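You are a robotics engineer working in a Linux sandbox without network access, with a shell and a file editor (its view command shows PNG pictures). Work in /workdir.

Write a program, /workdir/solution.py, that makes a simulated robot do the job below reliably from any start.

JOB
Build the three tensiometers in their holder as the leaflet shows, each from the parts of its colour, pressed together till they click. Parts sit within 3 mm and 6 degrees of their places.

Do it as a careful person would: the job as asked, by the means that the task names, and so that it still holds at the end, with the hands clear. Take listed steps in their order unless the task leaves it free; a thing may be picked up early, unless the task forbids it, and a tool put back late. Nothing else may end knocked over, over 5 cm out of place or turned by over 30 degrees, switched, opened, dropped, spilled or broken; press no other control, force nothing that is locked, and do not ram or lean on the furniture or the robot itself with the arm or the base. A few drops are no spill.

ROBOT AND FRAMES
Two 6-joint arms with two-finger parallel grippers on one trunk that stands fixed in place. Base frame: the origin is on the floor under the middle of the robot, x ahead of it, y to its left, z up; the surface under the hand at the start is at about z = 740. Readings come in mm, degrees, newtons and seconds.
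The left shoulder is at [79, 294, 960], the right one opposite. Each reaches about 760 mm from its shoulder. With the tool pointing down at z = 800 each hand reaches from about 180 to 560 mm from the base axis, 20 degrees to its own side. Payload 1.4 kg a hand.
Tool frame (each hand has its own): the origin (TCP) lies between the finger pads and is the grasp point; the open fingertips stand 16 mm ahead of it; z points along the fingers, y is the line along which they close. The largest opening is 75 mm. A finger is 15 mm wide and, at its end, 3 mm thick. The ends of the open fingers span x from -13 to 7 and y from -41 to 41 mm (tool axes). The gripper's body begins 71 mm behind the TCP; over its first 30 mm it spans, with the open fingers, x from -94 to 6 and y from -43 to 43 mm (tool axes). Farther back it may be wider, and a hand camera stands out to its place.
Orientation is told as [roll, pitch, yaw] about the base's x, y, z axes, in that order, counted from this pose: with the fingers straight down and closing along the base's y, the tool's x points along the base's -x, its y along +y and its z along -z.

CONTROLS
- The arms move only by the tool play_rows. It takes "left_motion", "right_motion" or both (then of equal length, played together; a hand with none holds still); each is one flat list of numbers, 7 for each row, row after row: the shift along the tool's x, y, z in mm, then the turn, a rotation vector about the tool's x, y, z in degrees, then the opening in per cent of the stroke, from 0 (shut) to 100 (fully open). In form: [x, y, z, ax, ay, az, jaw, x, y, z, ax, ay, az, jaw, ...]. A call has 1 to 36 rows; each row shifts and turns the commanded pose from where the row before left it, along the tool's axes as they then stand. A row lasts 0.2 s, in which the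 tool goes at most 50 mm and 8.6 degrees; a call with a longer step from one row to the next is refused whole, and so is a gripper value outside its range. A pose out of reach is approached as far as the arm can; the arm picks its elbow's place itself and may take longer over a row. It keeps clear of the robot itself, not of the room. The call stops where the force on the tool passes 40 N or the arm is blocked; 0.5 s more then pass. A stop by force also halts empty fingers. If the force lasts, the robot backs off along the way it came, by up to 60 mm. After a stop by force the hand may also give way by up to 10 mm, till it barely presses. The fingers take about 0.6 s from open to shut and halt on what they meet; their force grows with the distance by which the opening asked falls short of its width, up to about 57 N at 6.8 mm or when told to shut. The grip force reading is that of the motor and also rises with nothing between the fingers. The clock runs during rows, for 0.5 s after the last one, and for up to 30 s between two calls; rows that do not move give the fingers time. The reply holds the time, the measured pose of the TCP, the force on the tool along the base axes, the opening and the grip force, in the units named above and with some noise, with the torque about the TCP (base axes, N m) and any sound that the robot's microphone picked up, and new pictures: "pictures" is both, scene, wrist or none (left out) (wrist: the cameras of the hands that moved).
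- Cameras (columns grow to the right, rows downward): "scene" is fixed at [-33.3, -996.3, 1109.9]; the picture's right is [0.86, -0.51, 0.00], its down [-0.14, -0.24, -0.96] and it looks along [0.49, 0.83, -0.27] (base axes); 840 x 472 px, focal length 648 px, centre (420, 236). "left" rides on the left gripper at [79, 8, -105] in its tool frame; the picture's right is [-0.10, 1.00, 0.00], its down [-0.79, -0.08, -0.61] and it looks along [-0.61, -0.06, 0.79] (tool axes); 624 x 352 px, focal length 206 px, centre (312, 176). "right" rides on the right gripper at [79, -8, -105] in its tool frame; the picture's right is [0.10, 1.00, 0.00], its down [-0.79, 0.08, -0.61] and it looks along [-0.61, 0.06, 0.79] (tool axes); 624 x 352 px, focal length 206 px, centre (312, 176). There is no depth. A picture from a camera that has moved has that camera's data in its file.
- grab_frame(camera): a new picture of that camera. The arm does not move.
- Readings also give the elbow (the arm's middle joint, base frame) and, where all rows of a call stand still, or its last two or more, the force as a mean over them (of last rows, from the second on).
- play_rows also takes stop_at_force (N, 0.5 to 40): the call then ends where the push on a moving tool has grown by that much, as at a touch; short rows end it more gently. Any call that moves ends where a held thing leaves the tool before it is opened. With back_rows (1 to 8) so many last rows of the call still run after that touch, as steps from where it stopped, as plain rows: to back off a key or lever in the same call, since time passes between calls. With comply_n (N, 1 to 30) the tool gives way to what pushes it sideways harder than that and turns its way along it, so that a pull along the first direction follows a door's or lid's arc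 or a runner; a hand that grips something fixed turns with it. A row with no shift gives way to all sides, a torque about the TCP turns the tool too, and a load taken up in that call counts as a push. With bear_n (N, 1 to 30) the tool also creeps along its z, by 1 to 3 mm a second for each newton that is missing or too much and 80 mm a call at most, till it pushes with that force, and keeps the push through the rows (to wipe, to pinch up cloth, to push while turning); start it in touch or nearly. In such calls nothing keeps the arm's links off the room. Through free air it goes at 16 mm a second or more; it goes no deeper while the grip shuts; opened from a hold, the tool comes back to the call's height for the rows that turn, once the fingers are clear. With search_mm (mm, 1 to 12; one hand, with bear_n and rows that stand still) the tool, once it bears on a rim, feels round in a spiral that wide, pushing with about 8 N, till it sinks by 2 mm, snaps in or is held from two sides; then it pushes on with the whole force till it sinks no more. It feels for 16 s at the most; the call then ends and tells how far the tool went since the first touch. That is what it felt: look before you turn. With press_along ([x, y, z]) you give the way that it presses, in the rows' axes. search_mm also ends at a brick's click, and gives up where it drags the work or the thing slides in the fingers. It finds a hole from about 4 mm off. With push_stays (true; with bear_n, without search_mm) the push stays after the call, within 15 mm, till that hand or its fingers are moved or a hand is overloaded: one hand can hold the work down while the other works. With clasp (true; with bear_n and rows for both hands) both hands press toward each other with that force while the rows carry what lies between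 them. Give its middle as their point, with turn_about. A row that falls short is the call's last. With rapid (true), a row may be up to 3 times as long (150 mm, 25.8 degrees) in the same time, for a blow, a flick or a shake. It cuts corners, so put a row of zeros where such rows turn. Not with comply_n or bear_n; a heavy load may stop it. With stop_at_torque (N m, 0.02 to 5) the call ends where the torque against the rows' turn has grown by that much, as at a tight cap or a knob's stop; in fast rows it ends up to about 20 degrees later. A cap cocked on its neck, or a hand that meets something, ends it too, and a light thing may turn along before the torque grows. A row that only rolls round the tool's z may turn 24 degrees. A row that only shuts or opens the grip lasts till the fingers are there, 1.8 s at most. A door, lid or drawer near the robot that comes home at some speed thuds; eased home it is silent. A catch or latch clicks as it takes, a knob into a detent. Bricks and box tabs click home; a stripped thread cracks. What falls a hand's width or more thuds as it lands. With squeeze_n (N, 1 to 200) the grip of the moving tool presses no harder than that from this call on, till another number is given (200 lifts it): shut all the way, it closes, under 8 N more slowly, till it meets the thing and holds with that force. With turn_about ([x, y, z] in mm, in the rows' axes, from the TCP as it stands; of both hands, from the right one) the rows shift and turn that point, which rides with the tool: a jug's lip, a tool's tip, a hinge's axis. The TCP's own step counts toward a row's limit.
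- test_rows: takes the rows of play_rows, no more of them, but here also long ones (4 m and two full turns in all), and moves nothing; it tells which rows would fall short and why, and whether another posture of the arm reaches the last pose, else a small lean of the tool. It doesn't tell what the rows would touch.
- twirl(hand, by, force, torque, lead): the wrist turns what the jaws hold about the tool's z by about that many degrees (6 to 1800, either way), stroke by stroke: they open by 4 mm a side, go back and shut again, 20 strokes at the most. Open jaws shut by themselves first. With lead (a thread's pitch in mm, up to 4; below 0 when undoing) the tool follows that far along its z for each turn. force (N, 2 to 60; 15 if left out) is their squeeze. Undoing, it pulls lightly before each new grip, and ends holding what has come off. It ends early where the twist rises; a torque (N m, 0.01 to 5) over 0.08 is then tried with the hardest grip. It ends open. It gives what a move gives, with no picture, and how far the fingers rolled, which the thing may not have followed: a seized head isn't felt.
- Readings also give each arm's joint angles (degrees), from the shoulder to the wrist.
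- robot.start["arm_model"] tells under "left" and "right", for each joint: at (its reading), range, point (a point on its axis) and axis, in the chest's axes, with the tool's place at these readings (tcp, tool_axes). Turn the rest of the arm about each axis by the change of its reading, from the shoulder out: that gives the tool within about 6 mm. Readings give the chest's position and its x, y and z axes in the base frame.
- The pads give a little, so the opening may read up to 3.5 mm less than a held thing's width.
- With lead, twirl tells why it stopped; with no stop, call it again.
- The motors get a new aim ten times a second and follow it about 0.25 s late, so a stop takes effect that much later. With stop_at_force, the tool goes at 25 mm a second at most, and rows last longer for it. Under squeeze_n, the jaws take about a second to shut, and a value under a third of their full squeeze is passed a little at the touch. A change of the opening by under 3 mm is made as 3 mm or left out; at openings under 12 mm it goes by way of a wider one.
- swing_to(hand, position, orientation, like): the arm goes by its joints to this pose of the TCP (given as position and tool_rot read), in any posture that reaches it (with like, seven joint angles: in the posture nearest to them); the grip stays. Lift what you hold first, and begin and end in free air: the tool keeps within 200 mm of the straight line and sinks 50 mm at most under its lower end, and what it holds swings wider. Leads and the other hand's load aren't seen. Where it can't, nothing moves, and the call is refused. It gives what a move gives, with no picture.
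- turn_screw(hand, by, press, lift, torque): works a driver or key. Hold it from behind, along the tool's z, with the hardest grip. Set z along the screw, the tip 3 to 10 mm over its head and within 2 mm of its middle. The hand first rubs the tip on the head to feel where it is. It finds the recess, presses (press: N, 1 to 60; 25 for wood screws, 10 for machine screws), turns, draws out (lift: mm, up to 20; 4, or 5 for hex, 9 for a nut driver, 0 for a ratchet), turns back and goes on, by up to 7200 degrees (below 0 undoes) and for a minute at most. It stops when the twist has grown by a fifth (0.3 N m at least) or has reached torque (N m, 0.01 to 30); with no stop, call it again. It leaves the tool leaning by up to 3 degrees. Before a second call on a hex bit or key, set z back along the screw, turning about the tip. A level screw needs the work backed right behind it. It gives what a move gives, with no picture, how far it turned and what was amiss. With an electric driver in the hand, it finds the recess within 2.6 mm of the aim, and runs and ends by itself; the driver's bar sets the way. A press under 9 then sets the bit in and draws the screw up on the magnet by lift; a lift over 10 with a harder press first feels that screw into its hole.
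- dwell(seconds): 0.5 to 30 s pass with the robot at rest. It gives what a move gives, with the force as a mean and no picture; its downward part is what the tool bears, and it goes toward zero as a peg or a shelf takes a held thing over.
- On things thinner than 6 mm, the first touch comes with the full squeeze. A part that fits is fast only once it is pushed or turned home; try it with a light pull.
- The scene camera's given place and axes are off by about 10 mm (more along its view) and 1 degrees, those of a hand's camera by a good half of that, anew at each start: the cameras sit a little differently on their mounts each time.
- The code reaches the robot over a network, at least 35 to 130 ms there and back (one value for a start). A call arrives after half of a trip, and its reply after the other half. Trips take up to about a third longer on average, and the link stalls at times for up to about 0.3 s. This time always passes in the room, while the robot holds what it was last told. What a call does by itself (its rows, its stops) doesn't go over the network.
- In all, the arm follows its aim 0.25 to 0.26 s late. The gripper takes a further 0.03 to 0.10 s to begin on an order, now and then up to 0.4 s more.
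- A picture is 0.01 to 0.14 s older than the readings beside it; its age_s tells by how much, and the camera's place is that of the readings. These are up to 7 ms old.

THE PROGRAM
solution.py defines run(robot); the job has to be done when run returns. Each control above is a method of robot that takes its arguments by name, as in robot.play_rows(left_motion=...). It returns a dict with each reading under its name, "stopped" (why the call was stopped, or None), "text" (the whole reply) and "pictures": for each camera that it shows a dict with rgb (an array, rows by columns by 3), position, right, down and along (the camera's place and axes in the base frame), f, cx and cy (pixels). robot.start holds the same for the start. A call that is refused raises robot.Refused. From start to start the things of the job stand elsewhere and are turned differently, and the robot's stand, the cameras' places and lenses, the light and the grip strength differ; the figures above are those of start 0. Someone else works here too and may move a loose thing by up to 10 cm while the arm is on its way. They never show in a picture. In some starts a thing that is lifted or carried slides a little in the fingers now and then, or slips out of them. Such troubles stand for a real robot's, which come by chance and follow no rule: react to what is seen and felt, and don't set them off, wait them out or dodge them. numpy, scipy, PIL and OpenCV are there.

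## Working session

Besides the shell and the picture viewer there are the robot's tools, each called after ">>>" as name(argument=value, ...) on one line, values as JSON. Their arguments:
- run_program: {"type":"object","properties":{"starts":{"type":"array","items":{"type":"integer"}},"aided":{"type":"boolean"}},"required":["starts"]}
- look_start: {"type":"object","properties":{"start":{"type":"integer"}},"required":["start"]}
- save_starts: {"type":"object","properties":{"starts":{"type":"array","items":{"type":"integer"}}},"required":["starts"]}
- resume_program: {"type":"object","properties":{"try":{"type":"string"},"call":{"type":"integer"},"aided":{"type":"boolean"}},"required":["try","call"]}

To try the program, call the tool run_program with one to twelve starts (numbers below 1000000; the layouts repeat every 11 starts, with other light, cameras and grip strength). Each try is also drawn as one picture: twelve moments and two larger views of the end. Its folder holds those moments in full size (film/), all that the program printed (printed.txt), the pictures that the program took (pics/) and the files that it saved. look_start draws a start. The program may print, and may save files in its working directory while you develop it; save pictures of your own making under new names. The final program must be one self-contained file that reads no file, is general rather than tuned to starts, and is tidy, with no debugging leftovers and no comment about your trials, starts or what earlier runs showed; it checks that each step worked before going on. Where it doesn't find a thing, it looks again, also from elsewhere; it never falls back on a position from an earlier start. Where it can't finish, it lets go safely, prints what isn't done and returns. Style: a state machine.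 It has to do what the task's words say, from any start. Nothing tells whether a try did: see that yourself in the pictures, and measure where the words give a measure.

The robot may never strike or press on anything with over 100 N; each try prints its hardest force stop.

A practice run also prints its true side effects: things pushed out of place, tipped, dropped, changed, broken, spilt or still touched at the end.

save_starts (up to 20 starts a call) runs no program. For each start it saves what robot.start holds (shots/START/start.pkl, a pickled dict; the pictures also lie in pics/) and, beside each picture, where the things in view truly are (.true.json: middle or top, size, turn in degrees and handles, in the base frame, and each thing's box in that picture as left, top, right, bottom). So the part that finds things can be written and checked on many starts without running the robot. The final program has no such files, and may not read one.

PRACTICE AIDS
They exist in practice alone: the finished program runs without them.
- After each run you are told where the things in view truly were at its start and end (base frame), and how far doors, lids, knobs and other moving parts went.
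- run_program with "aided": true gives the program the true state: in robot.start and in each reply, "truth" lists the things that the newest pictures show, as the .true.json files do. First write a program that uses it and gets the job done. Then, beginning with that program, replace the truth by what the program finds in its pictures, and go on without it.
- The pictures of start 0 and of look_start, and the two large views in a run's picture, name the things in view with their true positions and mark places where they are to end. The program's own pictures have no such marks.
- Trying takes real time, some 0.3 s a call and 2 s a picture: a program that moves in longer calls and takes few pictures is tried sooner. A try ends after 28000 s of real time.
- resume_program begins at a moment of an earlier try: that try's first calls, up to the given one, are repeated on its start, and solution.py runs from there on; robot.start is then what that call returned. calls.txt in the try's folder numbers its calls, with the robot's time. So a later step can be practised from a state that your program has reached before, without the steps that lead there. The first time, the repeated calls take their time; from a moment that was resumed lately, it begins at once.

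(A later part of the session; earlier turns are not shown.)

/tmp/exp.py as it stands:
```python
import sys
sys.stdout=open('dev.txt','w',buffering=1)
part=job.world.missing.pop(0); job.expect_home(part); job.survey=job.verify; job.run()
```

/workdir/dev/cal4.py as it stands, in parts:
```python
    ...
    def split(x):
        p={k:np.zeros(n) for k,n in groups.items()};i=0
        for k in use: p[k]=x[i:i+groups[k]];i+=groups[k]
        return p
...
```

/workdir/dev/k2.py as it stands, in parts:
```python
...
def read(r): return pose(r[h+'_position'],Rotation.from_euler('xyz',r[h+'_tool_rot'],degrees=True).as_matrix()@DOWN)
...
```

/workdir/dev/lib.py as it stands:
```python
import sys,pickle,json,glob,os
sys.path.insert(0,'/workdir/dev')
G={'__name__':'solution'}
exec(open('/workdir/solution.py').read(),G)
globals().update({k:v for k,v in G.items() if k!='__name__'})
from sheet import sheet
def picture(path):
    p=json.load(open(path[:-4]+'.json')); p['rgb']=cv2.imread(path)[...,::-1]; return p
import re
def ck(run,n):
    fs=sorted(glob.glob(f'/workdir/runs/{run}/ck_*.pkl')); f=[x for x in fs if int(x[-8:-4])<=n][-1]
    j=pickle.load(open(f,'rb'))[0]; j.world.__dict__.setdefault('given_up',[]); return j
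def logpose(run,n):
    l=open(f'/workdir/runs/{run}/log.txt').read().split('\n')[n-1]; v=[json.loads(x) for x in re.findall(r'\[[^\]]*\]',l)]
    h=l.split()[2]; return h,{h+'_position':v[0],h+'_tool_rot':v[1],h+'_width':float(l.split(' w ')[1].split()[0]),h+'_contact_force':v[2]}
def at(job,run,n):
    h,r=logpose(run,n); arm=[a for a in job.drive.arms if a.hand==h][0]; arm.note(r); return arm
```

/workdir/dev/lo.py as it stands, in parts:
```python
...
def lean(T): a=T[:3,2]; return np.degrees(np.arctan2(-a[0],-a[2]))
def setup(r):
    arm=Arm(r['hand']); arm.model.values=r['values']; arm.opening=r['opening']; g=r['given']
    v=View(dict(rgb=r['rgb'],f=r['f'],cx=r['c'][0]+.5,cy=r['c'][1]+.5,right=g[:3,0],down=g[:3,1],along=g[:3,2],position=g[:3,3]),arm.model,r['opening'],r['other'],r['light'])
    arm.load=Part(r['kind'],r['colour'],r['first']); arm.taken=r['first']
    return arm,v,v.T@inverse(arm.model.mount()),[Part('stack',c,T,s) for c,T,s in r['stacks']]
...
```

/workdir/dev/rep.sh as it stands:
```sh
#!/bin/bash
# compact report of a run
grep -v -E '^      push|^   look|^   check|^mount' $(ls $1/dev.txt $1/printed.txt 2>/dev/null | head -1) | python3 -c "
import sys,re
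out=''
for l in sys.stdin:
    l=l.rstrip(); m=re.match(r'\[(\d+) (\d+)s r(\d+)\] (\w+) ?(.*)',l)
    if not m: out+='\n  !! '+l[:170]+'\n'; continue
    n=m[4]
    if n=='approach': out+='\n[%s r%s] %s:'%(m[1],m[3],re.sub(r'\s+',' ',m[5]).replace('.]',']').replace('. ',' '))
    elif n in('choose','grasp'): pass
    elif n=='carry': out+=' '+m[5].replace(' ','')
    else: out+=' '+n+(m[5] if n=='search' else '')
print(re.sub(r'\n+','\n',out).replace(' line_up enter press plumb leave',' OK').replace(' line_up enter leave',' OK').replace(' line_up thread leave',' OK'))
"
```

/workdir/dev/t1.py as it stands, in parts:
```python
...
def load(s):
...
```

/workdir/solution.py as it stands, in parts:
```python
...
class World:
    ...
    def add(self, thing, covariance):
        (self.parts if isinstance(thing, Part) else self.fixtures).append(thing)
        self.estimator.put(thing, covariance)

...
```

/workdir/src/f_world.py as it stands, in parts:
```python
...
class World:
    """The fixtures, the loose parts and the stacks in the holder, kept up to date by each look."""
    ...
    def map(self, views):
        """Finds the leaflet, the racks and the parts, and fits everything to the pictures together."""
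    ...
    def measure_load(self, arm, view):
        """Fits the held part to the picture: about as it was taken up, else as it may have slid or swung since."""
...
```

```bash
cd /workdir; head -50 runs/037_start48/dev.txt | cut -c1-150; rm /tmp/exp.py; echo 9999 > /tmp/stop
```

```text
[338 0s r475] verify 
   look 68 target [76 81] c [ 502.6 -209.4  859.6] t0.1
   check 44/46 share 0.54 at 122 [ -3.1  -1.9 119.8] 72.3
   look 69 target [60 91] c [ 502.7 -209.7  859.4] t0.0
   check 109/118 share 0.65 at 122 [ -2.5  -5.9 120.4] 72.3
   look 70 target [76 95] c [ 503.2 -209.6  859.4] t0.1
   check 151/165 share 0.60 at 122 [ -3.2  -6.  120.4] 72.2
[344 743s r485] choose 
[344 743s r485] approach drip collar at [ 498. -221.  958.] t72 right lean 38 h12 cost 1.7 open 56 -> STACK
   look 71 target [67 67] c [ 498.3 -220.2  958.2] t72.2
   look 72 target [70 70] c [ 498.6 -219.9  957.9] t71.6
[353 763s r496] grasp 
   look 73 load 0.80 d [ 0.5 -0.3  0.2 -0.4] lean 37
[356 768s r500] carry w 39.4
[357 774s r506] line_up 
   look 74 target [45 64] c [ 502.9 -209.7  859.2] t0.2 load 0.79 d [ 0.5 -0.3 -0.   0.2] lean 38
   look 75 target [52 76] c [ 502.7 -209.5  859.2] t0.4 load 0.81 d [ 0.5 -0.3 -0.1  0.2] lean 38
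[361 778s r511] thread 
      push 104.1 0N h 104.8 [-0.3  0.4  0.   0.1  0.1 -0.4] [0. 1. 1.]   
      push 94.1 0N h 95.2 [-0.5  0.3  0.   0.1  0.2 -0.4] [2. 1. 1.]   
      push 69.1 0N h 70.1 [-0.3  0.4  0.   0.1  0.2 -0.4] [4. 1. 2.]   
      push 51.0 0N h 52.2 [-0.5  0.8  0.   0.1  0.2 -0.4] [-3. -1. -0.]   
[366 791s r523] leave 
[368 794s r525] verify 
   look 76 target [88 99] c [ 503.3 -210.5  858.3] t0.4
   check 56/63 share 0.84 at 0 [ 0.4 -0.1 -0.7] 0.3
[369 795s r526] choose 
[369 795s r527] approach green tube at [ 550. -313.  752.] t90 right lean 90 h8 cost 4.9 open 40 -> STACK
   look 77 target [81 88] c [ 550.1 -312.6  751.9] t89.7
   look 78 target [ 89 104] c [ 550.3 -312.5  751.9] t89.6
[375 811s r535] grasp 
   look 79 load 0.71 d [-0.4  0.  -0.5  1.5] lean 91
[378 815s r539] carry w 25.2
[380 828s r551] line_up 
   look 80 target [ 68 119] c [505.8 -18.6 820.1] t0.1 load 0.77 d [-0.2  0.2 -0.2  0.6] lean 91
   look 81 target [ 94 154] c [506.1 -19.  820.4] t0.5 load 0.76 d [-0.3  0.  -0.3  0.7] lean 91
[386 835s r557] enter 
      push 6.8 0N h 8.9 [ 0.5  0.8 -0.   0.3 -0.3  0. ] [-1. -1.  2.]   
      push 3.9 0N h 5.7 [ 0.4  0.6 -0.   0.3 -0.3  0. ] [-0. -1.  1.]   
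      push 0.7 0N h 2.4 [ 0.2  0.7 -0.   0.3 -0.3  0. ] [-2. -3.  2.]   
[389 838s r560] press 
      push 0.0 4N h 1.8 [-0.  -0.1 -0.   0.3 -0.3  0.1] [-2. -1.  5.]   
      push 0.0 8N h 0.2 [ 0.   0.4 -0.  -0.1 -0.3  0. ] [-2. -1.  8.]   
      push 0.0 12N h -1.1 [-0.1 -0.3 -0.  -0.1 -0.1 -0.1] [-1. -1. 12.]   
      push 0.0 16N h -2.9 [-0.4 -0.9  0.  -0.5  0.3 -0.1] [ 1.  1. 13.]   
      push 0.0 20N h -5.1 [-1.1 -2.   0.  -1.3  0.7 -0.2] [ 1.  1. 17.]   
      push 0.0 24N h -6.8 [-1.4 -3.   0.  -2.1  1.4 -0.2] [ 1.  2. 20.]   
      push 0.0 28N h -8.8 [-1.5 -3.   0.1 -2.1  1.5  0.2] [ 2.  2. 23.] snap  
      push 0.0 0N h 1.7 [ 0.6  0.2 -0.   0.1 -0.4  0.1] [-2. -1.  3.]   
[397 848s r571] plumb 
```

```bash
cd /workdir; cat > dev/l6.py <<'E'
exec(open('/workdir/dev/lo.py').read())
import types
os.chdir('/tmp')
run=sys.argv[1]
for n in map(int,sys.argv[2].split(',')):
    r=pickle.load(open(f'/workdir/runs/{run}/load_{n:03d}.pkl','rb'))
    arm,v,tool,st=setup(r); w=types.SimpleNamespace(stacks={s.colour:s for s in st})
    World.measure_load(w,arm,v); print(n,'%.2f'%arm.load_agreement,arm.load.centre,'%.0f'%lean(arm.load.T))
E
python dev/l6.py 036_start48 55,57,58,59,61,62,63
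```

```text
55 0.71 [-0.2 -0.3 18.3] 28
57 0.62 [-0.5 -0.3 18.4] 29
58 0.82 [ 2.  -0.9 13.3] -18
59 0.79 [ 1.5 -0.8 13.9] -19
61 0.79 [ 0.3 -0.6 13.7] -25
62 0.31 [-2.7 -0.3 17.6] 30
63 0.04 [-1.1  0.7 17.9] 32
```

>>> run_program(starts=[59,60,54,50,51,52])

```text
start 59: the program ran to its end; ended at 1417 s after 686 calls; force stops 0; side effects: none; picture: runs/038_start59/film.png
truly, at the start (base frame, mm): ceramic cup middle [308.0, 229.0, 778.0], turned 3.0 degrees; drip collar middle [403.0, -103.0, 746.0], turned -21.0 degrees; ceramic cup middle [498.0, 54.0, 790.0], turned 87.0 degrees; drip collar middle [614.0, -102.0, 746.0], turned 172.0 degrees; ceramic cup middle [467.0, 349.0, 778.0], turned -99.0 degrees; drip collar middle [416.0, -37.0, 746.0], turned -7.0 degrees; shaft middle [367.0, 151.0, 751.0], turned 153.0 degrees; sight tube middle [564.0, -308.0, 753.0], turned 13.0 degrees; vacuum gauge middle [284.0, -221.0, 757.0], turned 45.0 degrees; shaft middle [499.0, 170.0, 807.0], turned -82.0 degrees; sight tube middle [563.0, -473.0, 753.0], turned -60.0 degrees; vacuum gauge middle [373.0, -430.0, 769.0], turned -179.0 degrees; shaft middle [487.0, 251.0, 827.0], turned -82.0 degrees; sight tube middle [491.0, -459.0, 753.0], turned 85.0 degrees; vacuum gauge middle [365.0, -260.0, 757.0], turned 6.0 degrees; peg board middle [390.0, -450.0, 750.0], turned -107.0 degrees
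truly, at the end (base frame, mm): ceramic cup middle [515.0, -15.0, 790.0], turned -27.0 degrees; drip collar middle [516.0, -15.0, 842.0], turned 0.0 degrees; ceramic cup middle [515.0, -111.0, 790.0], turned 68.0 degrees; drip collar middle [515.0, -206.0, 842.0], turned 132.0 degrees; ceramic cup middle [515.0, -205.0, 790.0], turned -159.0 degrees; drip collar middle [515.0, -111.0, 842.0], turned -17.0 degrees; shaft middle [515.0, -15.0, 853.0], turned 177.0 degrees; sight tube middle [515.0, -15.0, 906.0], turned 160.0 degrees; vacuum gauge middle [515.0, -15.0, 942.0], turned 86.0 degrees; shaft middle [515.0, -111.0, 873.0], turned -101.0 degrees; sight tube middle [515.0, -111.0, 946.0], turned 141.0 degrees; vacuum gauge middle [515.0, -111.0, 982.0], turned -128.0 degrees; shaft middle [515.0, -205.0, 893.0], turned -108.0 degrees; sight tube middle [515.0, -205.0, 986.0], turned 171.0 degrees; vacuum gauge middle [515.0, -205.0, 1022.0], turned 16.0 degrees; peg board middle [390.0, -450.0, 750.0], turned -107.0 degrees
setback: no free path for the right arm
END real 1225 calls 686

start 60: the program ran to its end; ended at 1164 s after 608 calls; force stops 0; side effects: none; picture: runs/038_start60/film.png
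truly, at the start (base frame, mm): ceramic cup middle [565.0, 130.0, 778.0], turned -130.0 degrees; drip collar middle [312.0, -115.0, 746.0], turned 20.0 degrees; ceramic cup middle [473.0, 79.0, 778.0], turned 175.0 degrees; drip collar middle [389.0, -56.0, 746.0], turned -132.0 degrees; ceramic cup middle [351.0, 306.0, 778.0], turned -35.0 degrees; drip collar middle [407.0, 47.0, 746.0], turned 109.0 degrees; shaft middle [460.0, 372.0, 751.0], turned 48.0 degrees; sight tube middle [356.0, -563.0, 753.0], turned 46.0 degrees; vacuum gauge middle [343.0, -494.0, 757.0], turned 100.0 degrees; shaft middle [505.0, 205.0, 807.0], turned -90.0 degrees; sight tube middle [357.0, -79.0, 753.0], turned 4.0 degrees; vacuum gauge middle [413.0, -401.0, 769.0], turned 53.0 degrees; shaft middle [505.0, 287.0, 827.0], turned -90.0 degrees; sight tube middle [340.0, -325.0, 753.0], turned -152.0 degrees; vacuum gauge middle [573.0, -332.0, 757.0], turned -133.0 degrees; cup rack middle [460.0, 205.0, 757.0], turned -90.0 degrees
truly, at the end (base frame, mm): ceramic cup middle [515.0, -15.0, 790.0], turned -152.0 degrees; drip collar middle [515.0, -206.0, 842.0], turned -20.0 degrees; ceramic cup middle [515.0, -110.0, 790.0], turned 154.0 degrees; drip collar middle [516.0, -14.0, 842.0], turned -132.0 degrees; ceramic cup middle [515.0, -206.0, 790.0], turned -126.0 degrees; drip collar middle [515.0, -111.0, 842.0], turned 78.0 degrees; shaft middle [516.0, -14.0, 853.0], turned 160.0 degrees; sight tube middle [516.0, -13.0, 906.0], turned -91.0 degrees; vacuum gauge middle [517.0, -13.0, 942.0], turned -171.0 degrees; shaft middle [515.0, -110.0, 873.0], turned -120.0 degrees; sight tube middle [515.0, -110.0, 946.0], turned -88.0 degrees; vacuum gauge middle [515.0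, -110.0, 982.0], turned 93.0 degrees; shaft middle [515.0, -205.0, 893.0], turned -130.0 degrees; sight tube middle [515.0, -205.0, 986.0], turned -60.0 degrees; vacuum gauge middle [515.0, -205.0, 1022.0], turned -113.0 degrees; cup rack middle [460.0, 205.0, 757.0], turned -90.0 degrees
END real 1040 calls 608

start 54: the program ran to its end; ended at 1349 s after 699 calls; force stops 0; side effects: none; picture: runs/038_start54/film.png
truly, at the start (base frame, mm): ceramic cup middle [671.0, 76.0, 778.0], turned 80.0 degrees; drip collar middle [410.0, -185.0, 746.0], turned -134.0 degrees; ceramic cup middle [549.0, -218.0, 752.0], turned 6.0 degrees; drip collar middle [531.0, -160.0, 746.0], turned -90.0 degrees; ceramic cup middle [555.0, 318.0, 778.0], turned 45.0 degrees; drip collar middle [459.0, 12.0, 746.0], turned 11.0 degrees; shaft middle [418.0, 338.0, 751.0], turned -178.0 degrees; sight tube middle [683.0, -485.0, 753.0], turned 145.0 degrees; vacuum gauge middle [389.0, -216.0, 757.0], turned 160.0 degrees; shaft middle [525.0, 195.0, 807.0], turned -102.0 degrees; sight tube middle [680.0, -357.0, 753.0], turned 90.0 degrees; vacuum gauge middle [457.0, -487.0, 757.0], turned 64.0 degrees; shaft middle [542.0, 275.0, 827.0], turned -102.0 degrees; sight tube middle [465.0, -259.0, 753.0], turned 134.0 degrees; vacuum gauge middle [411.0, -366.0, 757.0], turned -4.0 degrees; cup rack middle [481.0, 204.0, 757.0], turned -102.0 degrees
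truly, at the end (base frame, mm): ceramic cup middle [615.0, -15.0, 790.0], turned 70.0 degrees; drip collar middle [616.0, -206.0, 842.0], turned -174.0 degrees; ceramic cup middle [615.0, -110.0, 790.0], turned 111.0 degrees; drip collar middle [615.0, -111.0, 842.0], turned -115.0 degrees; ceramic cup middle [615.0, -205.0, 790.0], turned 34.0 degrees; drip collar middle [614.0, -14.0, 842.0], turned -24.0 degrees; shaft middle [615.0, -15.0, 853.0], turned 95.0 degrees; sight tube middle [615.0, -15.0, 906.0], turned 152.0 degrees; vacuum gauge middle [615.0, -15.0, 942.0], turned -117.0 degrees; shaft middle [615.0, -110.0, 873.0], turned -132.0 degrees; sight tube middle [615.0, -110.0, 946.0], turned -164.0 degrees; vacuum gauge middle [615.0, -110.0, 982.0], turned 115.0 degrees; shaft middle [615.0, -205.0, 893.0], turned -152.0 degrees; sight tube middle [615.0, -205.0, 986.0], turned -180.0 degrees; vacuum gauge middle [615.0, -205.0, 1022.0], turned 17.0 degrees; cup rack middle [481.0, 203.0, 757.0], turned -102.0 degrees
setback: stopped in row 5 (left hand): the held thing left the tool; the commanded pose is now the measured on
END real 1188 calls 699

start 50: the program ran to its end; ended at 1362 s after 701 calls; force stops 0; side effects: none; picture: runs/038_start50/film.png
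truly, at the start (base frame, mm): ceramic cup middle [393.0, 241.0, 778.0], turned 160.0 degrees; drip collar middle [436.0, -363.0, 746.0], turned 142.0 degrees; ceramic cup middle [429.0, -120.0, 752.0], turned 109.0 degrees; drip collar middle [374.0, 51.0, 746.0], turned -5.0 degrees; ceramic cup middle [361.0, 161.0, 778.0], turned -146.0 degrees; drip collar middle [361.0, -143.0, 746.0], turned 152.0 degrees; shaft middle [422.0, -72.0, 751.0], turned -47.0 degrees; sight tube middle [450.0, -559.0, 765.0], turned 2.0 degrees; vacuum gauge middle [470.0, -265.0, 757.0], turned 134.0 degrees; shaft middle [623.0, 62.0, 807.0], turned -106.0 degrees; sight tube middle [493.0, -707.0, 753.0], turned 34.0 degrees; vacuum gauge middle [654.0, -329.0, 757.0], turned 130.0 degrees; shaft middle [646.0, 141.0, 827.0], turned -106.0 degrees; sight tube middle [423.0, -499.0, 759.0], turned -169.0 degrees; vacuum gauge middle [649.0, -184.0, 757.0], turned -114.0 degrees; cup rack middle [580.0, 74.0, 757.0], turned -106.0 degrees
truly, at the end (base frame, mm): ceramic cup middle [564.0, -115.0, 790.0], turned 130.0 degrees; drip collar middle [566.0, -304.0, 842.0], turned 155.0 degrees; ceramic cup middle [564.0, -210.0, 790.0], turned 104.0 degrees; drip collar middle [564.0, -115.0, 842.0], turned -34.0 degrees; ceramic cup middle [565.0, -304.0, 790.0], turned 155.0 degrees; drip collar middle [564.0, -210.0, 842.0], turned 130.0 degrees; shaft middle [564.0, -115.0, 853.0], turned 169.0 degrees; sight tube middle [564.0, -115.0, 906.0], turned -152.0 degrees; vacuum gauge middle [564.0, -115.0, 942.0], turned 153.0 degrees; shaft middle [565.0, -210.0, 873.0], turned -137.0 degrees; sight tube middle [565.0, -210.0, 946.0], turned 169.0 degrees; vacuum gauge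 middle [565.0, -210.0, 982.0], turned 138.0 degrees; shaft middle [565.0, -304.0, 893.0], turned -125.0 degrees; sight tube middle [565.0, -304.0, 986.0], turned -138.0 degrees; vacuum gauge middle [565.0, -304.0, 1022.0], turned -96.0 degrees; peg board middle [503.0, -535.0, 750.0], turned -90.0 degrees
END real 1177 calls 701

start 51: the program ran to its end; ended at 1402 s after 698 calls; force stops 0; side effects: none; picture: runs/038_start51/film.png
truly, at the start (base frame, mm): ceramic cup middle [480.0, 313.0, 790.0], turned 64.0 degrees; drip collar middle [330.0, -49.0, 746.0], turned 106.0 degrees; ceramic cup middle [287.0, 114.0, 778.0], turned -51.0 degrees; drip collar middle [425.0, -59.0, 746.0], turned 167.0 degrees; ceramic cup middle [493.0, 457.0, 752.0], turned 174.0 degrees; drip collar middle [591.0, 17.0, 746.0], turned -69.0 degrees; shaft middle [598.0, 91.0, 751.0], turned -95.0 degrees; sight tube middle [563.0, -247.0, 753.0], turned -107.0 degrees; vacuum gauge middle [311.0, -423.0, 757.0], turned -126.0 degrees; shaft middle [519.0, 276.0, 807.0], turned -101.0 degrees; sight tube middle [351.0, -117.0, 753.0], turned 117.0 degrees; vacuum gauge middle [450.0, -240.0, 760.0], turned 176.0 degrees; shaft middle [534.0, 357.0, 827.0], turned -101.0 degrees; sight tube middle [516.0, -385.0, 765.0], turned -52.0 degrees; vacuum gauge middle [339.0, -321.0, 757.0], turned -95.0 degrees; cup rack middle [475.0, 285.0, 757.0], turned -101.0 degrees
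truly, at the end (base frame, mm): ceramic cup middle [515.0, 35.0, 790.0], turned 33.0 degrees; drip collar middle [515.0, 34.0, 842.0], turned 105.0 degrees; ceramic cup middle [514.0, -60.0, 790.0], turned -82.0 degrees; drip collar middle [514.0, -60.0, 842.0], turned 156.0 degrees; ceramic cup middle [515.0, -155.0, 790.0], turned 46.0 degrees; drip collar middle [514.0, -155.0, 842.0], turned -70.0 degrees; shaft middle [515.0, 35.0, 853.0], turned 135.0 degrees; sight tube middle [515.0, 35.0, 906.0], turned -139.0 degrees; vacuum gauge middle [515.0, 35.0, 942.0], turned -33.0 degrees; shaft middle [514.0, -60.0, 873.0], turned -142.0 degrees; sight tube middle [514.0, -60.0, 946.0], turned -66.0 degrees; vacuum gauge middle [514.0, -60.0, 982.0], turned 108.0 degrees; shaft middle [515.0, -155.0, 893.0], turned -159.0 degrees; sight tube middle [515.0, -155.0, 986.0], turned 128.0 degrees; vacuum gauge middle [515.0, -155.0, 1022.0], turned -46.0 degrees; cup rack middle [475.0, 285.0, 757.0], turned -101.0 degrees
END real 1235 calls 698

start 52: the program ran to its end; ended at 1247 s after 679 calls; force stops 0; side effects: none; picture: runs/038_start52/film.png
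truly, at the start (base frame, mm): ceramic cup middle [386.0, 68.0, 778.0], turned 76.0 degrees; drip collar middle [342.0, 133.0, 746.0], turned 35.0 degrees; ceramic cup middle [588.0, 37.0, 778.0], turned 5.0 degrees; drip collar middle [598.0, -57.0, 746.0], turned 48.0 degrees; ceramic cup middle [462.0, 334.0, 778.0], turned 172.0 degrees; drip collar middle [640.0, -379.0, 746.0], turned 79.0 degrees; shaft middle [525.0, 389.0, 751.0], turned 34.0 degrees; sight tube middle [263.0, -445.0, 753.0], turned -165.0 degrees; vacuum gauge middle [592.0, -295.0, 757.0], turned -83.0 degrees; shaft middle [633.0, 278.0, 807.0], turned -62.0 degrees; sight tube middle [339.0, -506.0, 753.0], turned 168.0 degrees; vacuum gauge middle [450.0, -418.0, 769.0], turned -168.0 degrees; shaft middle [595.0, 351.0, 827.0], turned -62.0 degrees; sight tube middle [344.0, -556.0, 753.0], turned -96.0 degrees; vacuum gauge middle [394.0, -106.0, 757.0], turned -87.0 degrees; peg board middle [460.0, -425.0, 750.0], turned -90.0 degrees
truly, at the end (base frame, mm): ceramic cup middle [515.0, -15.0, 790.0], turned 57.0 degrees; drip collar middle [515.0, -15.0, 842.0], turned 46.0 degrees; ceramic cup middle [515.0, -110.0, 790.0], turned -13.0 degrees; drip collar middle [515.0, -205.0, 842.0], turned 58.0 degrees; ceramic cup middle [515.0, -205.0, 790.0], turned 102.0 degrees; drip collar middle [514.0, -110.0, 842.0], turned 122.0 degrees; shaft middle [515.0, -14.0, 853.0], turned 160.0 degrees; sight tube middle [516.0, -14.0, 906.0], turned -13.0 degrees; vacuum gauge middle [516.0, -14.0, 942.0], turned -52.0 degrees; shaft middle [515.0, -110.0, 873.0], turned -100.0 degrees; sight tube middle [515.0, -110.0, 946.0], turned -27.0 degrees; vacuum gauge middle [515.0,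 -110.0, 982.0], turned -127.0 degrees; shaft middle [515.0, -205.0, 893.0], turned -123.0 degrees; sight tube middle [515.0, -205.0, 986.0], turned -172.0 degrees; vacuum gauge middle [515.0, -205.0, 1022.0], turned -107.0 degrees; peg board middle [460.0, -425.0, 750.0], turned -90.0 degrees
END real 1129 calls 679
```

```bash
cd /workdir; ls /tmp/exp.py /tmp/stop 2>&1; for s in 59 60 54 50 51 52; do echo "== $s"; dev/rep.sh runs/038_start$s | grep -v -E "STACK: w[0-9.]+ OK$" | cut -c1-260; done
```

```text
ls: cannot access '/tmp/exp.py': No such file or directory
/tmp/stop
== 59
 survey search['green cup', 'green gauge'] search['green cup']
[80 r313] drip collar at [ 603 -108 746] t0 right lean 45 h13 cost 1.1 open 56 -> [ 301 -634 746] t0: search['drip collar']
[93 r338] drip collar at [ 603 -109 746] t0 right lean 30 h12 cost 0.8 open 56 -> [ 391 -184 746] t0: w39.1 set_down
[110 r364] green cup at [303 228 778] t0 right lean 52 h50 cost 0.2 open 38 -> STACK: w22.5 OK verify
[135 r403] orange cup at [490 49 790] t0 right lean 45 h49 cost 0.3 open 38 -> STACK: w23.0 OK verify
[160 r444] blue cup at [465 345 778] t0 left lean 60 h55 cost 0.3 open 38 -> STACK: w23.0 OK verify
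[189 r495] green shaft at [362 150 751] t94 left lean -98 h8 cost 3.3 open 33 -> [301 11 753] t93: w25.1 set_down search['green shaft']
[209 r533] green shaft at [294 9 752] t93 right lean 60 h44 cost 3.6 open 34 -> STACK: w18.8 OK verify
[240 r580] orange shaft at [493 166 806] t0 left lean 45 h81 cost 1.8 open 34 -> STACK: w18.9 OK verify
[270 r624] blue shaft at [483 247 827] t0 left lean 60 h50 cost 3.2 open 34 -> STACK: w18.9 OK verify
[307 r676] blue shaft at [ 503 -209 893] t0 right lean 7 h48 cost 1.2 open 34 -> STACK:
  !! setback: no free path for the right arm
 recover
[310 r683] blue shaft at [ 503 -209 893] t0 right lean 15 h120 cost 1.2 open 34 -> STACK: press plumb leave verify
[335 r711] drip collar at [ 392 -106 745] t0 left lean 38 h13 cost 0.8 open 56 -> STACK: w40.9 OK verify
[356 r744] drip collar at [407 -39 745] t0 right lean 38 h13 cost 0.8 open 56 -> STACK: w40.2 OK verify
[380 r778] drip collar at [ 393 -183 745] t0 right lean 38 h13 cost 1.2 open 56 -> STACK: w40.7 OK verify
[406 r812] green tube at [ 550 -313 752] t90 right lean 90 h8 cost 5.1 open 40 -> STACK: w25.1 OK verify
[434 r857] orange tube at [ 547 -479 752] t90 right lean 90 h8 cost 6.5 open 40 -> STACK: w24.6 OK verify
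[470 r912] blue tube at [ 474 -464 752] t90 right lean -45 h39 cost 2.1 open 33 -> [361 -94 769] t0: search['blue tube']
[482 r938] blue tube at [ 474 -463 753] t90 right lean -83 h8 cost 0.9 open 40 -> [301 26 754] t90: w24.6 set_down
[500 r970] blue tube at [301 26 753] t90 left lean 82 h8 cost 3.1 open 40 -> STACK: w24.6 OK verify
[542 r1030] blue tube at [ 503 -210 986] t0 right lean 22 h35 cost 2.0 open 40 -> STACK: press plumb leave verify
[563 r1060] green gauge at [ 271 -221 758] t0 left lean 38 h22 cost 1.5 open 62 -> STACK: w47.0 line_up enter OK verify
[614 r1123] orange gauge at [ 357 -432 770] t1 right lean 30 h22 cost 1.3 open 62 -> STACK: w46.6 OK verify
[648 r1170] blue gauge at [ 352 -262 758] t0 right lean 30 h22 cost 1.5 open 62 -> STACK: w46.9 OK verify finish
  !! END real 1225 calls 686

== 60
 survey
[32 r192] green cup at [564 132 778] t0 left lean 45 h49 cost 0.3 open 38 -> STACK: w22.9 OK verify
[55 r235] orange cup at [472 81 778] t0 right lean 45 h49 cost 0.3 open 38 -> STACK: w22.9 OK verify
[80 r274] blue cup at [349 307 778] t0 left lean 60 h50 cost 0.8 open 38 -> STACK: w22.9 OK verify
[111 r322] green shaft at [457 374 751] t94 left lean 82 h44 cost 5.8 open 34 -> STACK: w18.7 OK verify
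[142 r373] green shaft at [515 -13 853] t0 left lean 30 h41 cost 1.8 open 34 -> STACK: press plumb leave verify
[165 r404] orange shaft at [503 207 807] t0 left lean 45 h57 cost 2.2 open 34 -> STACK: w18.7 OK verify
[196 r458] blue shaft at [503 289 827] t0 left lean 60 h50 cost 3.4 open 34 -> STACK: w19.0 OK verify
[231 r513] drip collar at [387 -54 745] t0 right lean 38 h13 cost 0.8 open 56 -> STACK: w38.7 OK verify
[253 r553] drip collar at [405 49 746] t0 right lean 38 h13 cost 1.1 open 56 -> STACK: w40.3 OK verify
[277 r591] drip collar at [ 310 -114 746] t0 right lean 38 h13 cost 0.9 open 56 -> STACK: w39.0 OK verify
[299 r624] green tube at [ 356 -561 752] t89 right lean 82 h8 cost 3.6 open 40 -> STACK: search['green tube']
[303 r633] green tube at [ 299 -583 753] t90 right lean 82 h8 cost 3.4 open 40 -> STACK: w25.0 OK verify
[341 r685] green tube at [514 -13 907] t1 right lean 30 h36 cost 2.3 open 40 -> STACK: press plumb leave verify
[360 r710] orange tube at [356 -77 753] t90 left lean 97 h8 cost 3.3 open 40 -> STACK: search['orange tube']
[366 r723] orange tube at [369 -76 753] t90 left lean 97 h39 cost 4.8 open 40 -> STACK: w25.2 OK verify
[398 r767] orange tube at [ 515 -109 946] t1 right lean 30 h36 cost 2.4 open 40 -> STACK: press plumb leave verify
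[423 r801] blue tube at [ 339 -323 752] t90 right lean -45 h39 cost 2.2 open 40 -> [ 310 -223 769] t0: w25.0 set_down
[439 r823] blue tube at [ 311 -224 768] t0 right lean 30 h36 cost 1.5 open 40 -> STACK: w24.7 OK verify
[471 r864] green gauge at [ 343 -492 758] t5 right lean 38 h22 cost 1.5 open 62 -> STACK: w46.5 line_up enter line_up enter OK verify
[535 r946] orange gauge at [ 413 -400 769] t1 right lean 38 h22 cost 1.5 open 62 -> STACK: w46.8 OK verify
[574 r996] blue gauge at [ 572 -330 757] t1 right lean 38 h22 cost 1.5 open 62 -> STACK: w47.1 OK verify finish
  !! END real 1040 calls 608

== 54
 survey
[32 r182] green cup at [654 71 778] t0 left lean 52 h50 cost 0.2 open 38 -> STACK: w22.7 OK verify
[63 r233] orange cup at [ 529 -222 751] t88 right lean 68 h54 cost 6.8 open 31 -> STACK: w23.2 OK verify
[89 r271] blue cup at [540 314 778] t0 left lean 68 h58 cost 5.8 open 38 -> STACK: w22.7 OK verify
[123 r323] green shaft at [404 335 752] t94 left lean 90 h44 cost 6.4 open 27 -> STACK:
  !! setback: stopped in row 5 (left hand): the held thing left the tool; the commanded pose is now the measured one
 recover search['green shaft']
[138 r347] green shaft at [409 324 752] t93 left lean 68 h70 cost 9.0 open 18 -> STACK: w10.5 OK verify
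[171 r395] green shaft at [597 -20 853] t0 right lean 45 h41 cost 3.4 open 34 -> STACK: press plumb leave verify
[197 r435] orange shaft at [510 191 807] t0 right lean 60 h58 cost 2.8 open 34 -> STACK: w18.9 OK verify
[230 r490] blue shaft at [527 271 827] t0 right lean 90 h124 cost 7.7 open 34 -> STACK: w18.9 OK verify
[262 r543] drip collar at [442 9 746] t0 right lean 45 h13 cost 1.1 open 56 -> STACK: w39.7 line_up thread try_again w41.3 OK verify
[298 r597] drip collar at [ 512 -164 745] t0 right lean 45 h13 cost 1.3 open 56 -> STACK: w39.4 OK verify
[321 r636] drip collar at [ 390 -188 746] t0 right lean 38 h13 cost 3.3 open 56 -> STACK: search['drip collar']
[328 r652] drip collar at [ 390 -188 746] t0 right lean 38 h13 cost 5.6 open 56 -> STACK: w39.2 OK verify search['green gauge']
[360 r702] green tube at [ 659 -490 752] t89 right lean -45 h39 cost 1.6 open 40 -> [ 393 -110 769] t0: search['green tube']
[373 r724] green tube at [ 659 -491 753] t90 right lean -45 h10 cost 2.8 open 40 -> [393 25 754] t90: w25.1 set_down
[391 r751] green tube at [393 26 753] t90 left lean 82 h8 cost 3.0 open 40 -> STACK: w25.1 OK verify
[422 r798] green tube at [598 -20 906] t0 right lean 45 h36 cost 3.8 open 40 -> STACK: press plumb leave verify
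[445 r828] orange tube at [ 658 -362 752] t90 right lean 90 h8 cost 8.8 open 33 -> STACK: w25.1 line_up enter OK verify
[490 r890] orange tube at [ 598 -114 946] t1 right lean 45 h36 cost 3.8 open 40 -> STACK: press plumb leave verify
[514 r925] blue tube at [ 445 -262 753] t90 right lean 75 h40 cost 8.6 open 33 -> STACK: w24.6 OK verify
[546 r970] green gauge at [ 360 -226 760] t57 left lean 97 h26 cost 4.9 open 62 -> STACK: w47.0 OK verify
[585 r1026] green gauge at [598 -20 943] t2 right lean 52 h23 cost 4.7 open 62 -> STACK: press plumb leave verify
[606 r1052] orange gauge at [ 435 -491 758] t0 right lean 45 h23 cost 2.8 open 62 -> STACK: search['orange gauge']
[614 r1067] orange gauge at [ 436 -491 757] t0 right lean 45 h28 cost 3.3 open 62 -> STACK: w47.0 OK verify
[658 r1130] blue gauge at [ 390 -369 758] t1 right lean 52 h23 cost 2.6 open 62 -> STACK: w46.7 OK verify finish
  !! END real 1188 calls 699

== 50
 survey
[32 r189] orange gauge at [ 656 -328 758] t0 right lean 38 h22 cost 0.1 open 62 -> [ 361 -250 758] t0: w46.9 set_down
[51 r229] blue gauge at [ 650 -182 758] t0 right lean 45 h23 cost 0.1 open 62 -> [451 170 758] t0: search['blue gauge']
[62 r264] blue gauge at [ 649 -183 757] t0 right lean 45 h23 cost 0.4 open 62 -> [451 170 758] t0: w46.9 set_down
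[80 r295] green cup at [389 241 778] t0 right lean 52 h50 cost 0.2 open 38 -> STACK: search['green cup']
[92 r313] green cup at [390 240 778] t0 left lean 52 h50 cost 0.3 open 38 -> STACK: w22.7 OK verify
[117 r355] orange cup at [ 428 -120 751] t88 right lean 90 h52 cost 0.8 open 38 -> [ 361 -430 753] t88: w22.7 set_down
[135 r389] orange cup at [ 360 -429 752] t88 right lean 60 h59 cost 1.5 open 38 -> STACK: w23.1 OK verify
[163 r431] blue cup at [358 160 778] t0 right lean 45 h49 cost 0.3 open 38 -> STACK: w23.1 OK verify
[191 r477] green shaft at [421 -73 751] t94 left lean 90 h44 cost 6.3 open 34 -> STACK: w18.9 OK verify
[229 r534] orange shaft at [621 63 806] t0 right lean 60 h58 cost 2.4 open 34 -> STACK: w18.7 OK verify
[269 r604] orange shaft at [ 565 -210 873] t0 right lean 22 h56 cost 1.4 open 34 -> STACK: press plumb leave verify
[294 r635] blue shaft at [643 142 827] t0 right lean 90 h124 cost 7.8 open 34 -> STACK: w18.9 line_up enter line_up enter OK verify
[354 r700] drip collar at [372 50 746] t0 right lean 38 h13 cost 0.8 open 56 -> STACK: w38.9 OK verify
[376 r731] drip collar at [ 361 -144 746] t0 right lean 38 h13 cost 0.9 open 56 -> STACK: w39.8 OK verify
[402 r764] drip collar at [ 438 -363 746] t0 right lean 38 h13 cost 0.9 open 56 -> STACK: w39.8 OK verify
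[426 r796] green tube at [ 454 -558 764] t90 right lean 68 h40 cost 7.7 open 40 -> STACK: w24.9 OK verify
[470 r855] green tube at [ 565 -114 907] t0 right lean 30 h36 cost 2.5 open 40 -> STACK: press plumb leave verify
[500 r896] orange tube at [ 498 -706 752] t90 right lean 142 h8 cost 0.9 open 40 -> [ 391 -130 754] t90: w25.3 set_down
[519 r926] orange tube at [ 392 -132 753] t90 right lean 82 h8 cost 3.1 open 40 -> STACK: w24.9 OK verify
[551 r971] blue tube at [ 425 -499 759] t113 right lean 90 h8 cost 4.5 open 40 -> STACK: w24.6 OK verify
[581 r1016] green gauge at [ 471 -265 758] t1 right lean 38 h22 cost 1.4 open 62 -> STACK: w47.1 line_up enter OK verify
[629 r1076] orange gauge at [ 359 -250 758] t1 right lean 38 h22 cost 1.3 open 62 -> STACK: w46.9 OK verify
[666 r1126] blue gauge at [454 171 758] t1 right lean 45 h23 cost 1.6 open 62 -> STACK: w46.9 OK verify finish
  !! END real 1177 calls 701

== 51
 survey
[32 r189] drip collar at [597 12 745] t0 left lean 38 h13 cost 1.6 open 56 -> [360 421 746] t0: search['drip collar']
[43 r217] drip collar at [596 12 746] t0 right lean 38 h13 cost 2.6 open 49 -> [ 375 -194 746] t0: w40.7 set_down
[58 r241] green cup at [488 310 790] t0 left lean 45 h49 cost 0.3 open 38 -> STACK: w23.0 OK verify search['orange gauge']
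[92 r312] orange cup at [293 112 777] t0 right lean 60 h50 cost 0.3 open 38 -> STACK: w23.0 OK verify
[117 r361] blue cup at [502 454 751] t88 left lean 97 h52 cost 1.3 open 38 -> [315 286 753] t88: w22.5 set_down
[134 r387] blue cup at [314 285 752] t88 left lean 60 h57 cost 1.2 open 38 -> STACK: w22.8 OK verify search['orange gauge']
[170 r459] green shaft at [604 86 751] t94 left lean -53 h46 cost 3.6 open 27 -> [315 286 776] t0: w18.6 set_down
[187 r491] green shaft at [314 286 775] t0 left lean 30 h41 cost 1.1 open 34 -> STACK: w18.9 OK verify
[217 r539] orange shaft at [527 272 807] t0 left lean 45 h81 cost 1.6 open 34 -> STACK: w18.6 OK verify
[256 r597] blue shaft at [543 352 827] t0 left lean 60 h74 cost 2.6 open 34 -> STACK: w19.1 OK verify
[289 r643] drip collar at [335 -51 745] t0 right lean 38 h13 cost 0.8 open 56 -> STACK: w39.3 OK verify
[316 r677] drip collar at [430 -62 745] t0 right lean 38 h13 cost 0.9 open 56 -> STACK: w39.1 OK verify
[345 r715] drip collar at [ 375 -196 745] t0 right lean 38 h13 cost 0.9 open 56 -> STACK: w40.0 OK verify
[369 r750] green tube at [ 566 -252 752] t90 right lean 82 h8 cost 5.2 open 40 -> STACK: w24.8 line_up enter OK verify
[420 r824] green tube at [520 31 907] t0 left lean 30 h36 cost 1.9 open 40 -> STACK: press plumb leave verify
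[444 r851] orange tube at [ 355 -119 752] t90 left lean 82 h8 cost 4.7 open 40 -> STACK: w24.6 line_up enter OK verify search['orange gauge']
[488 r919] orange tube at [519 -64 947] t0 right lean 30 h36 cost 2.2 open 40 -> STACK: press plumb leave verify
[508 r951] blue tube at [ 517 -389 764] t90 right lean -83 h8 cost 1.4 open 40 -> [315 31 754] t90: w24.6 set_down
[524 r981] blue tube at [316 29 753] t90 left lean 82 h8 cost 3.0 open 40 -> STACK: w24.6 line_up enter OK verify
[570 r1048] blue tube at [ 519 -160 985] t1 right lean 30 h36 cost 2.3 open 40 -> STACK: press plumb leave verify
[592 r1081] green gauge at [ 312 -426 757] t3 right lean 45 h23 cost 1.9 open 62 -> STACK: w46.7 OK verify
[627 r1130] orange gauge at [ 453 -242 760] t60 right lean 97 h26 cost 3.8 open 62 -> STACK: w46.0 OK verify
[661 r1185] blue gauge at [ 341 -324 757] t0 right lean 38 h22 cost 1.6 open 62 -> STACK: w46.9 OK verify finish
  !! END real 1235 calls 698

== 52
 survey
[32 r186] green cup at [379 69 778] t0 right lean 45 h49 cost 0.3 open 38 -> STACK: w22.9 OK verify
[63 r238] orange cup at [582 39 778] t0 right lean 45 h49 cost 0.3 open 38 -> STACK: search['orange cup']
[73 r260] orange cup at [582 39 778] t0 left lean 52 h50 cost 0.2 open 38 -> STACK: w22.9 OK verify
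[104 r298] blue cup at [455 335 778] t0 left lean 60 h55 cost 0.7 open 38 -> STACK: w22.9 OK verify
[133 r349] green shaft at [517 391 751] t94 left lean 135 h42 cost 2.0 open 34 -> [ 335 -223 753] t93: w18.5 set_down
[151 r385] green shaft at [ 337 -224 752] t94 right lean 90 h44 cost 3.8 open 34 -> STACK: w18.9 OK verify
[185 r438] orange shaft at [626 280 807] t0 left lean 45 h81 cost 1.8 open 34 -> STACK: w18.9 OK verify
[229 r506] blue shaft at [587 353 827] t0 left lean 60 h74 cost 3.1 open 34 -> STACK: w18.9 OK verify
[263 r562] drip collar at [ 635 -376 745] t0 right lean 38 h13 cost 0.8 open 56 -> STACK: search['drip collar']
[273 r578] drip collar at [335 135 745] t0 left lean 38 h13 cost 0.9 open 56 -> STACK: w38.5 OK verify
[302 r620] drip collar at [ 635 -468 746] t0 right lean 38 h13 cost 0.8 open 56 -> STACK: w38.9 OK verify
[327 r655] drip collar at [592 -55 745] t0 right lean 30 h13 cost 2.7 open 49 -> STACK: w39.6 OK verify
[351 r690] green tube at [ 258 -444 751] t90 right lean 82 h8 cost 3.2 open 40 -> STACK: w25.2 OK verify
[391 r752] green tube at [509 -14 907] t1 right lean 30 h36 cost 2.4 open 40 -> STACK: press plumb leave verify
[417 r788] orange tube at [ 335 -505 752] t90 right lean -38 h42 cost 2.3 open 33 -> [ 350 -223 769] t0: w25.5 set_down
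[435 r811] orange tube at [ 348 -221 768] t0 right lean 30 h36 cost 1.5 open 40 -> STACK: w24.8 OK verify
[475 r858] blue tube at [ 339 -556 752] t90 right lean 82 h8 cost 3.3 open 40 -> STACK: w25.2 line_up enter line_up enter OK verify
[532 r937] green gauge at [ 587 -293 758] t1 right lean 38 h22 cost 1.4 open 62 -> STACK: w46.6 line_up enter OK verify
[582 r1002] orange gauge at [ 446 -417 769] t1 right lean 38 h22 cost 1.5 open 62 -> STACK: w46.2 OK verify
[618 r1052] blue gauge at [ 388 -105 758] t0 right lean 38 h22 cost 1.4 open 62 -> STACK: w46.6 line_up enter line_up enter OK verify finish
  !! END real 1129 calls 679
```

```bash
cd /workdir; cat build.py; python build.py; sed -n 1,30p solution.py; grep -n "DEV\|sys\.\|open(\|trace\|pickle" solution.py; python -m pyflakes solution.py 2>&1 | head; python - <<'E'
import ast,re,collections
s=open('/workdir/solution.py').read(); t=ast.parse(s)
words=collections.Counter(re.findall(r'[A-Za-z_]\w*',s))
names=set()
for n in ast.walk(t):
    if isinstance(n,(ast.FunctionDef,ast.ClassDef)): names.add(n.name)
    if isinstance(n,ast.Name) and isinstance(n.ctx,ast.Store): names.add(n.id)
    if isinstance(n,ast.Attribute) and isinstance(n.ctx,ast.Store): names.add(n.attr)
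    if isinstance(n,ast.alias): names.add(n.asname or n.name)
    if isinstance(n,ast.arg): names.add(n.arg)
print([n for n in names if words[n]<2]); print(max(len(l) for l in s.split('\n')), sum(len(l)>125 for l in s.split('\n')))
E
```

```text
"""build.py [dev]: concatenates src/ into solution.py"""
import glob,sys
dev='dev' in sys.argv
out=[]
for f in sorted(glob.glob('/workdir/src/?_*.py')):
    for l in open(f):
        if '#DEV' in l and (not dev or 'import *' in l): continue
        out.append(l)
s=''.join(out)
if dev: s+="\n\nimport sys; sys.path.insert(0,'/workdir/dev')\nimport dbg; run=dbg.wrap(globals())\n"
open('/workdir/solution.py','w').write(s); print(s.count('\n'),'lines')
2455 lines
"""Builds three tensiometers in their holder, in the order of the leaflet.

The hand cameras first calibrate both arms against the holder and map the bench. Each part is
then picked (with a regrasp on the bench where its pose asks for one), measured in the fingers,
lined up with its seat by eye, pressed home and checked. Units are mm, degrees and newtons.
"""
import itertools
from collections import Counter, namedtuple

import cv2
import numpy as np
from scipy.ndimage import minimum_filter1d
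from scipy.sparse.csgraph import dijkstra
from scipy.spatial.transform import Rotation

TABLE = 740.0
UP = np.array([0.0, 0.0, 1.0])
DOWN = np.diag([-1.0, 1.0, -1.0])
SIDE = {"left": 1.0, "right": -1.0}


# ---------------------------------------------------------------- geometry

def norm(v):
    return np.linalg.norm(v, axis=-1)


def unit(v):
    v = np.asarray(v, float)
    return v / (norm(v)[..., None] + 1e-12)
python3.13: No module named pyflakes
['__str__']
135 13
```

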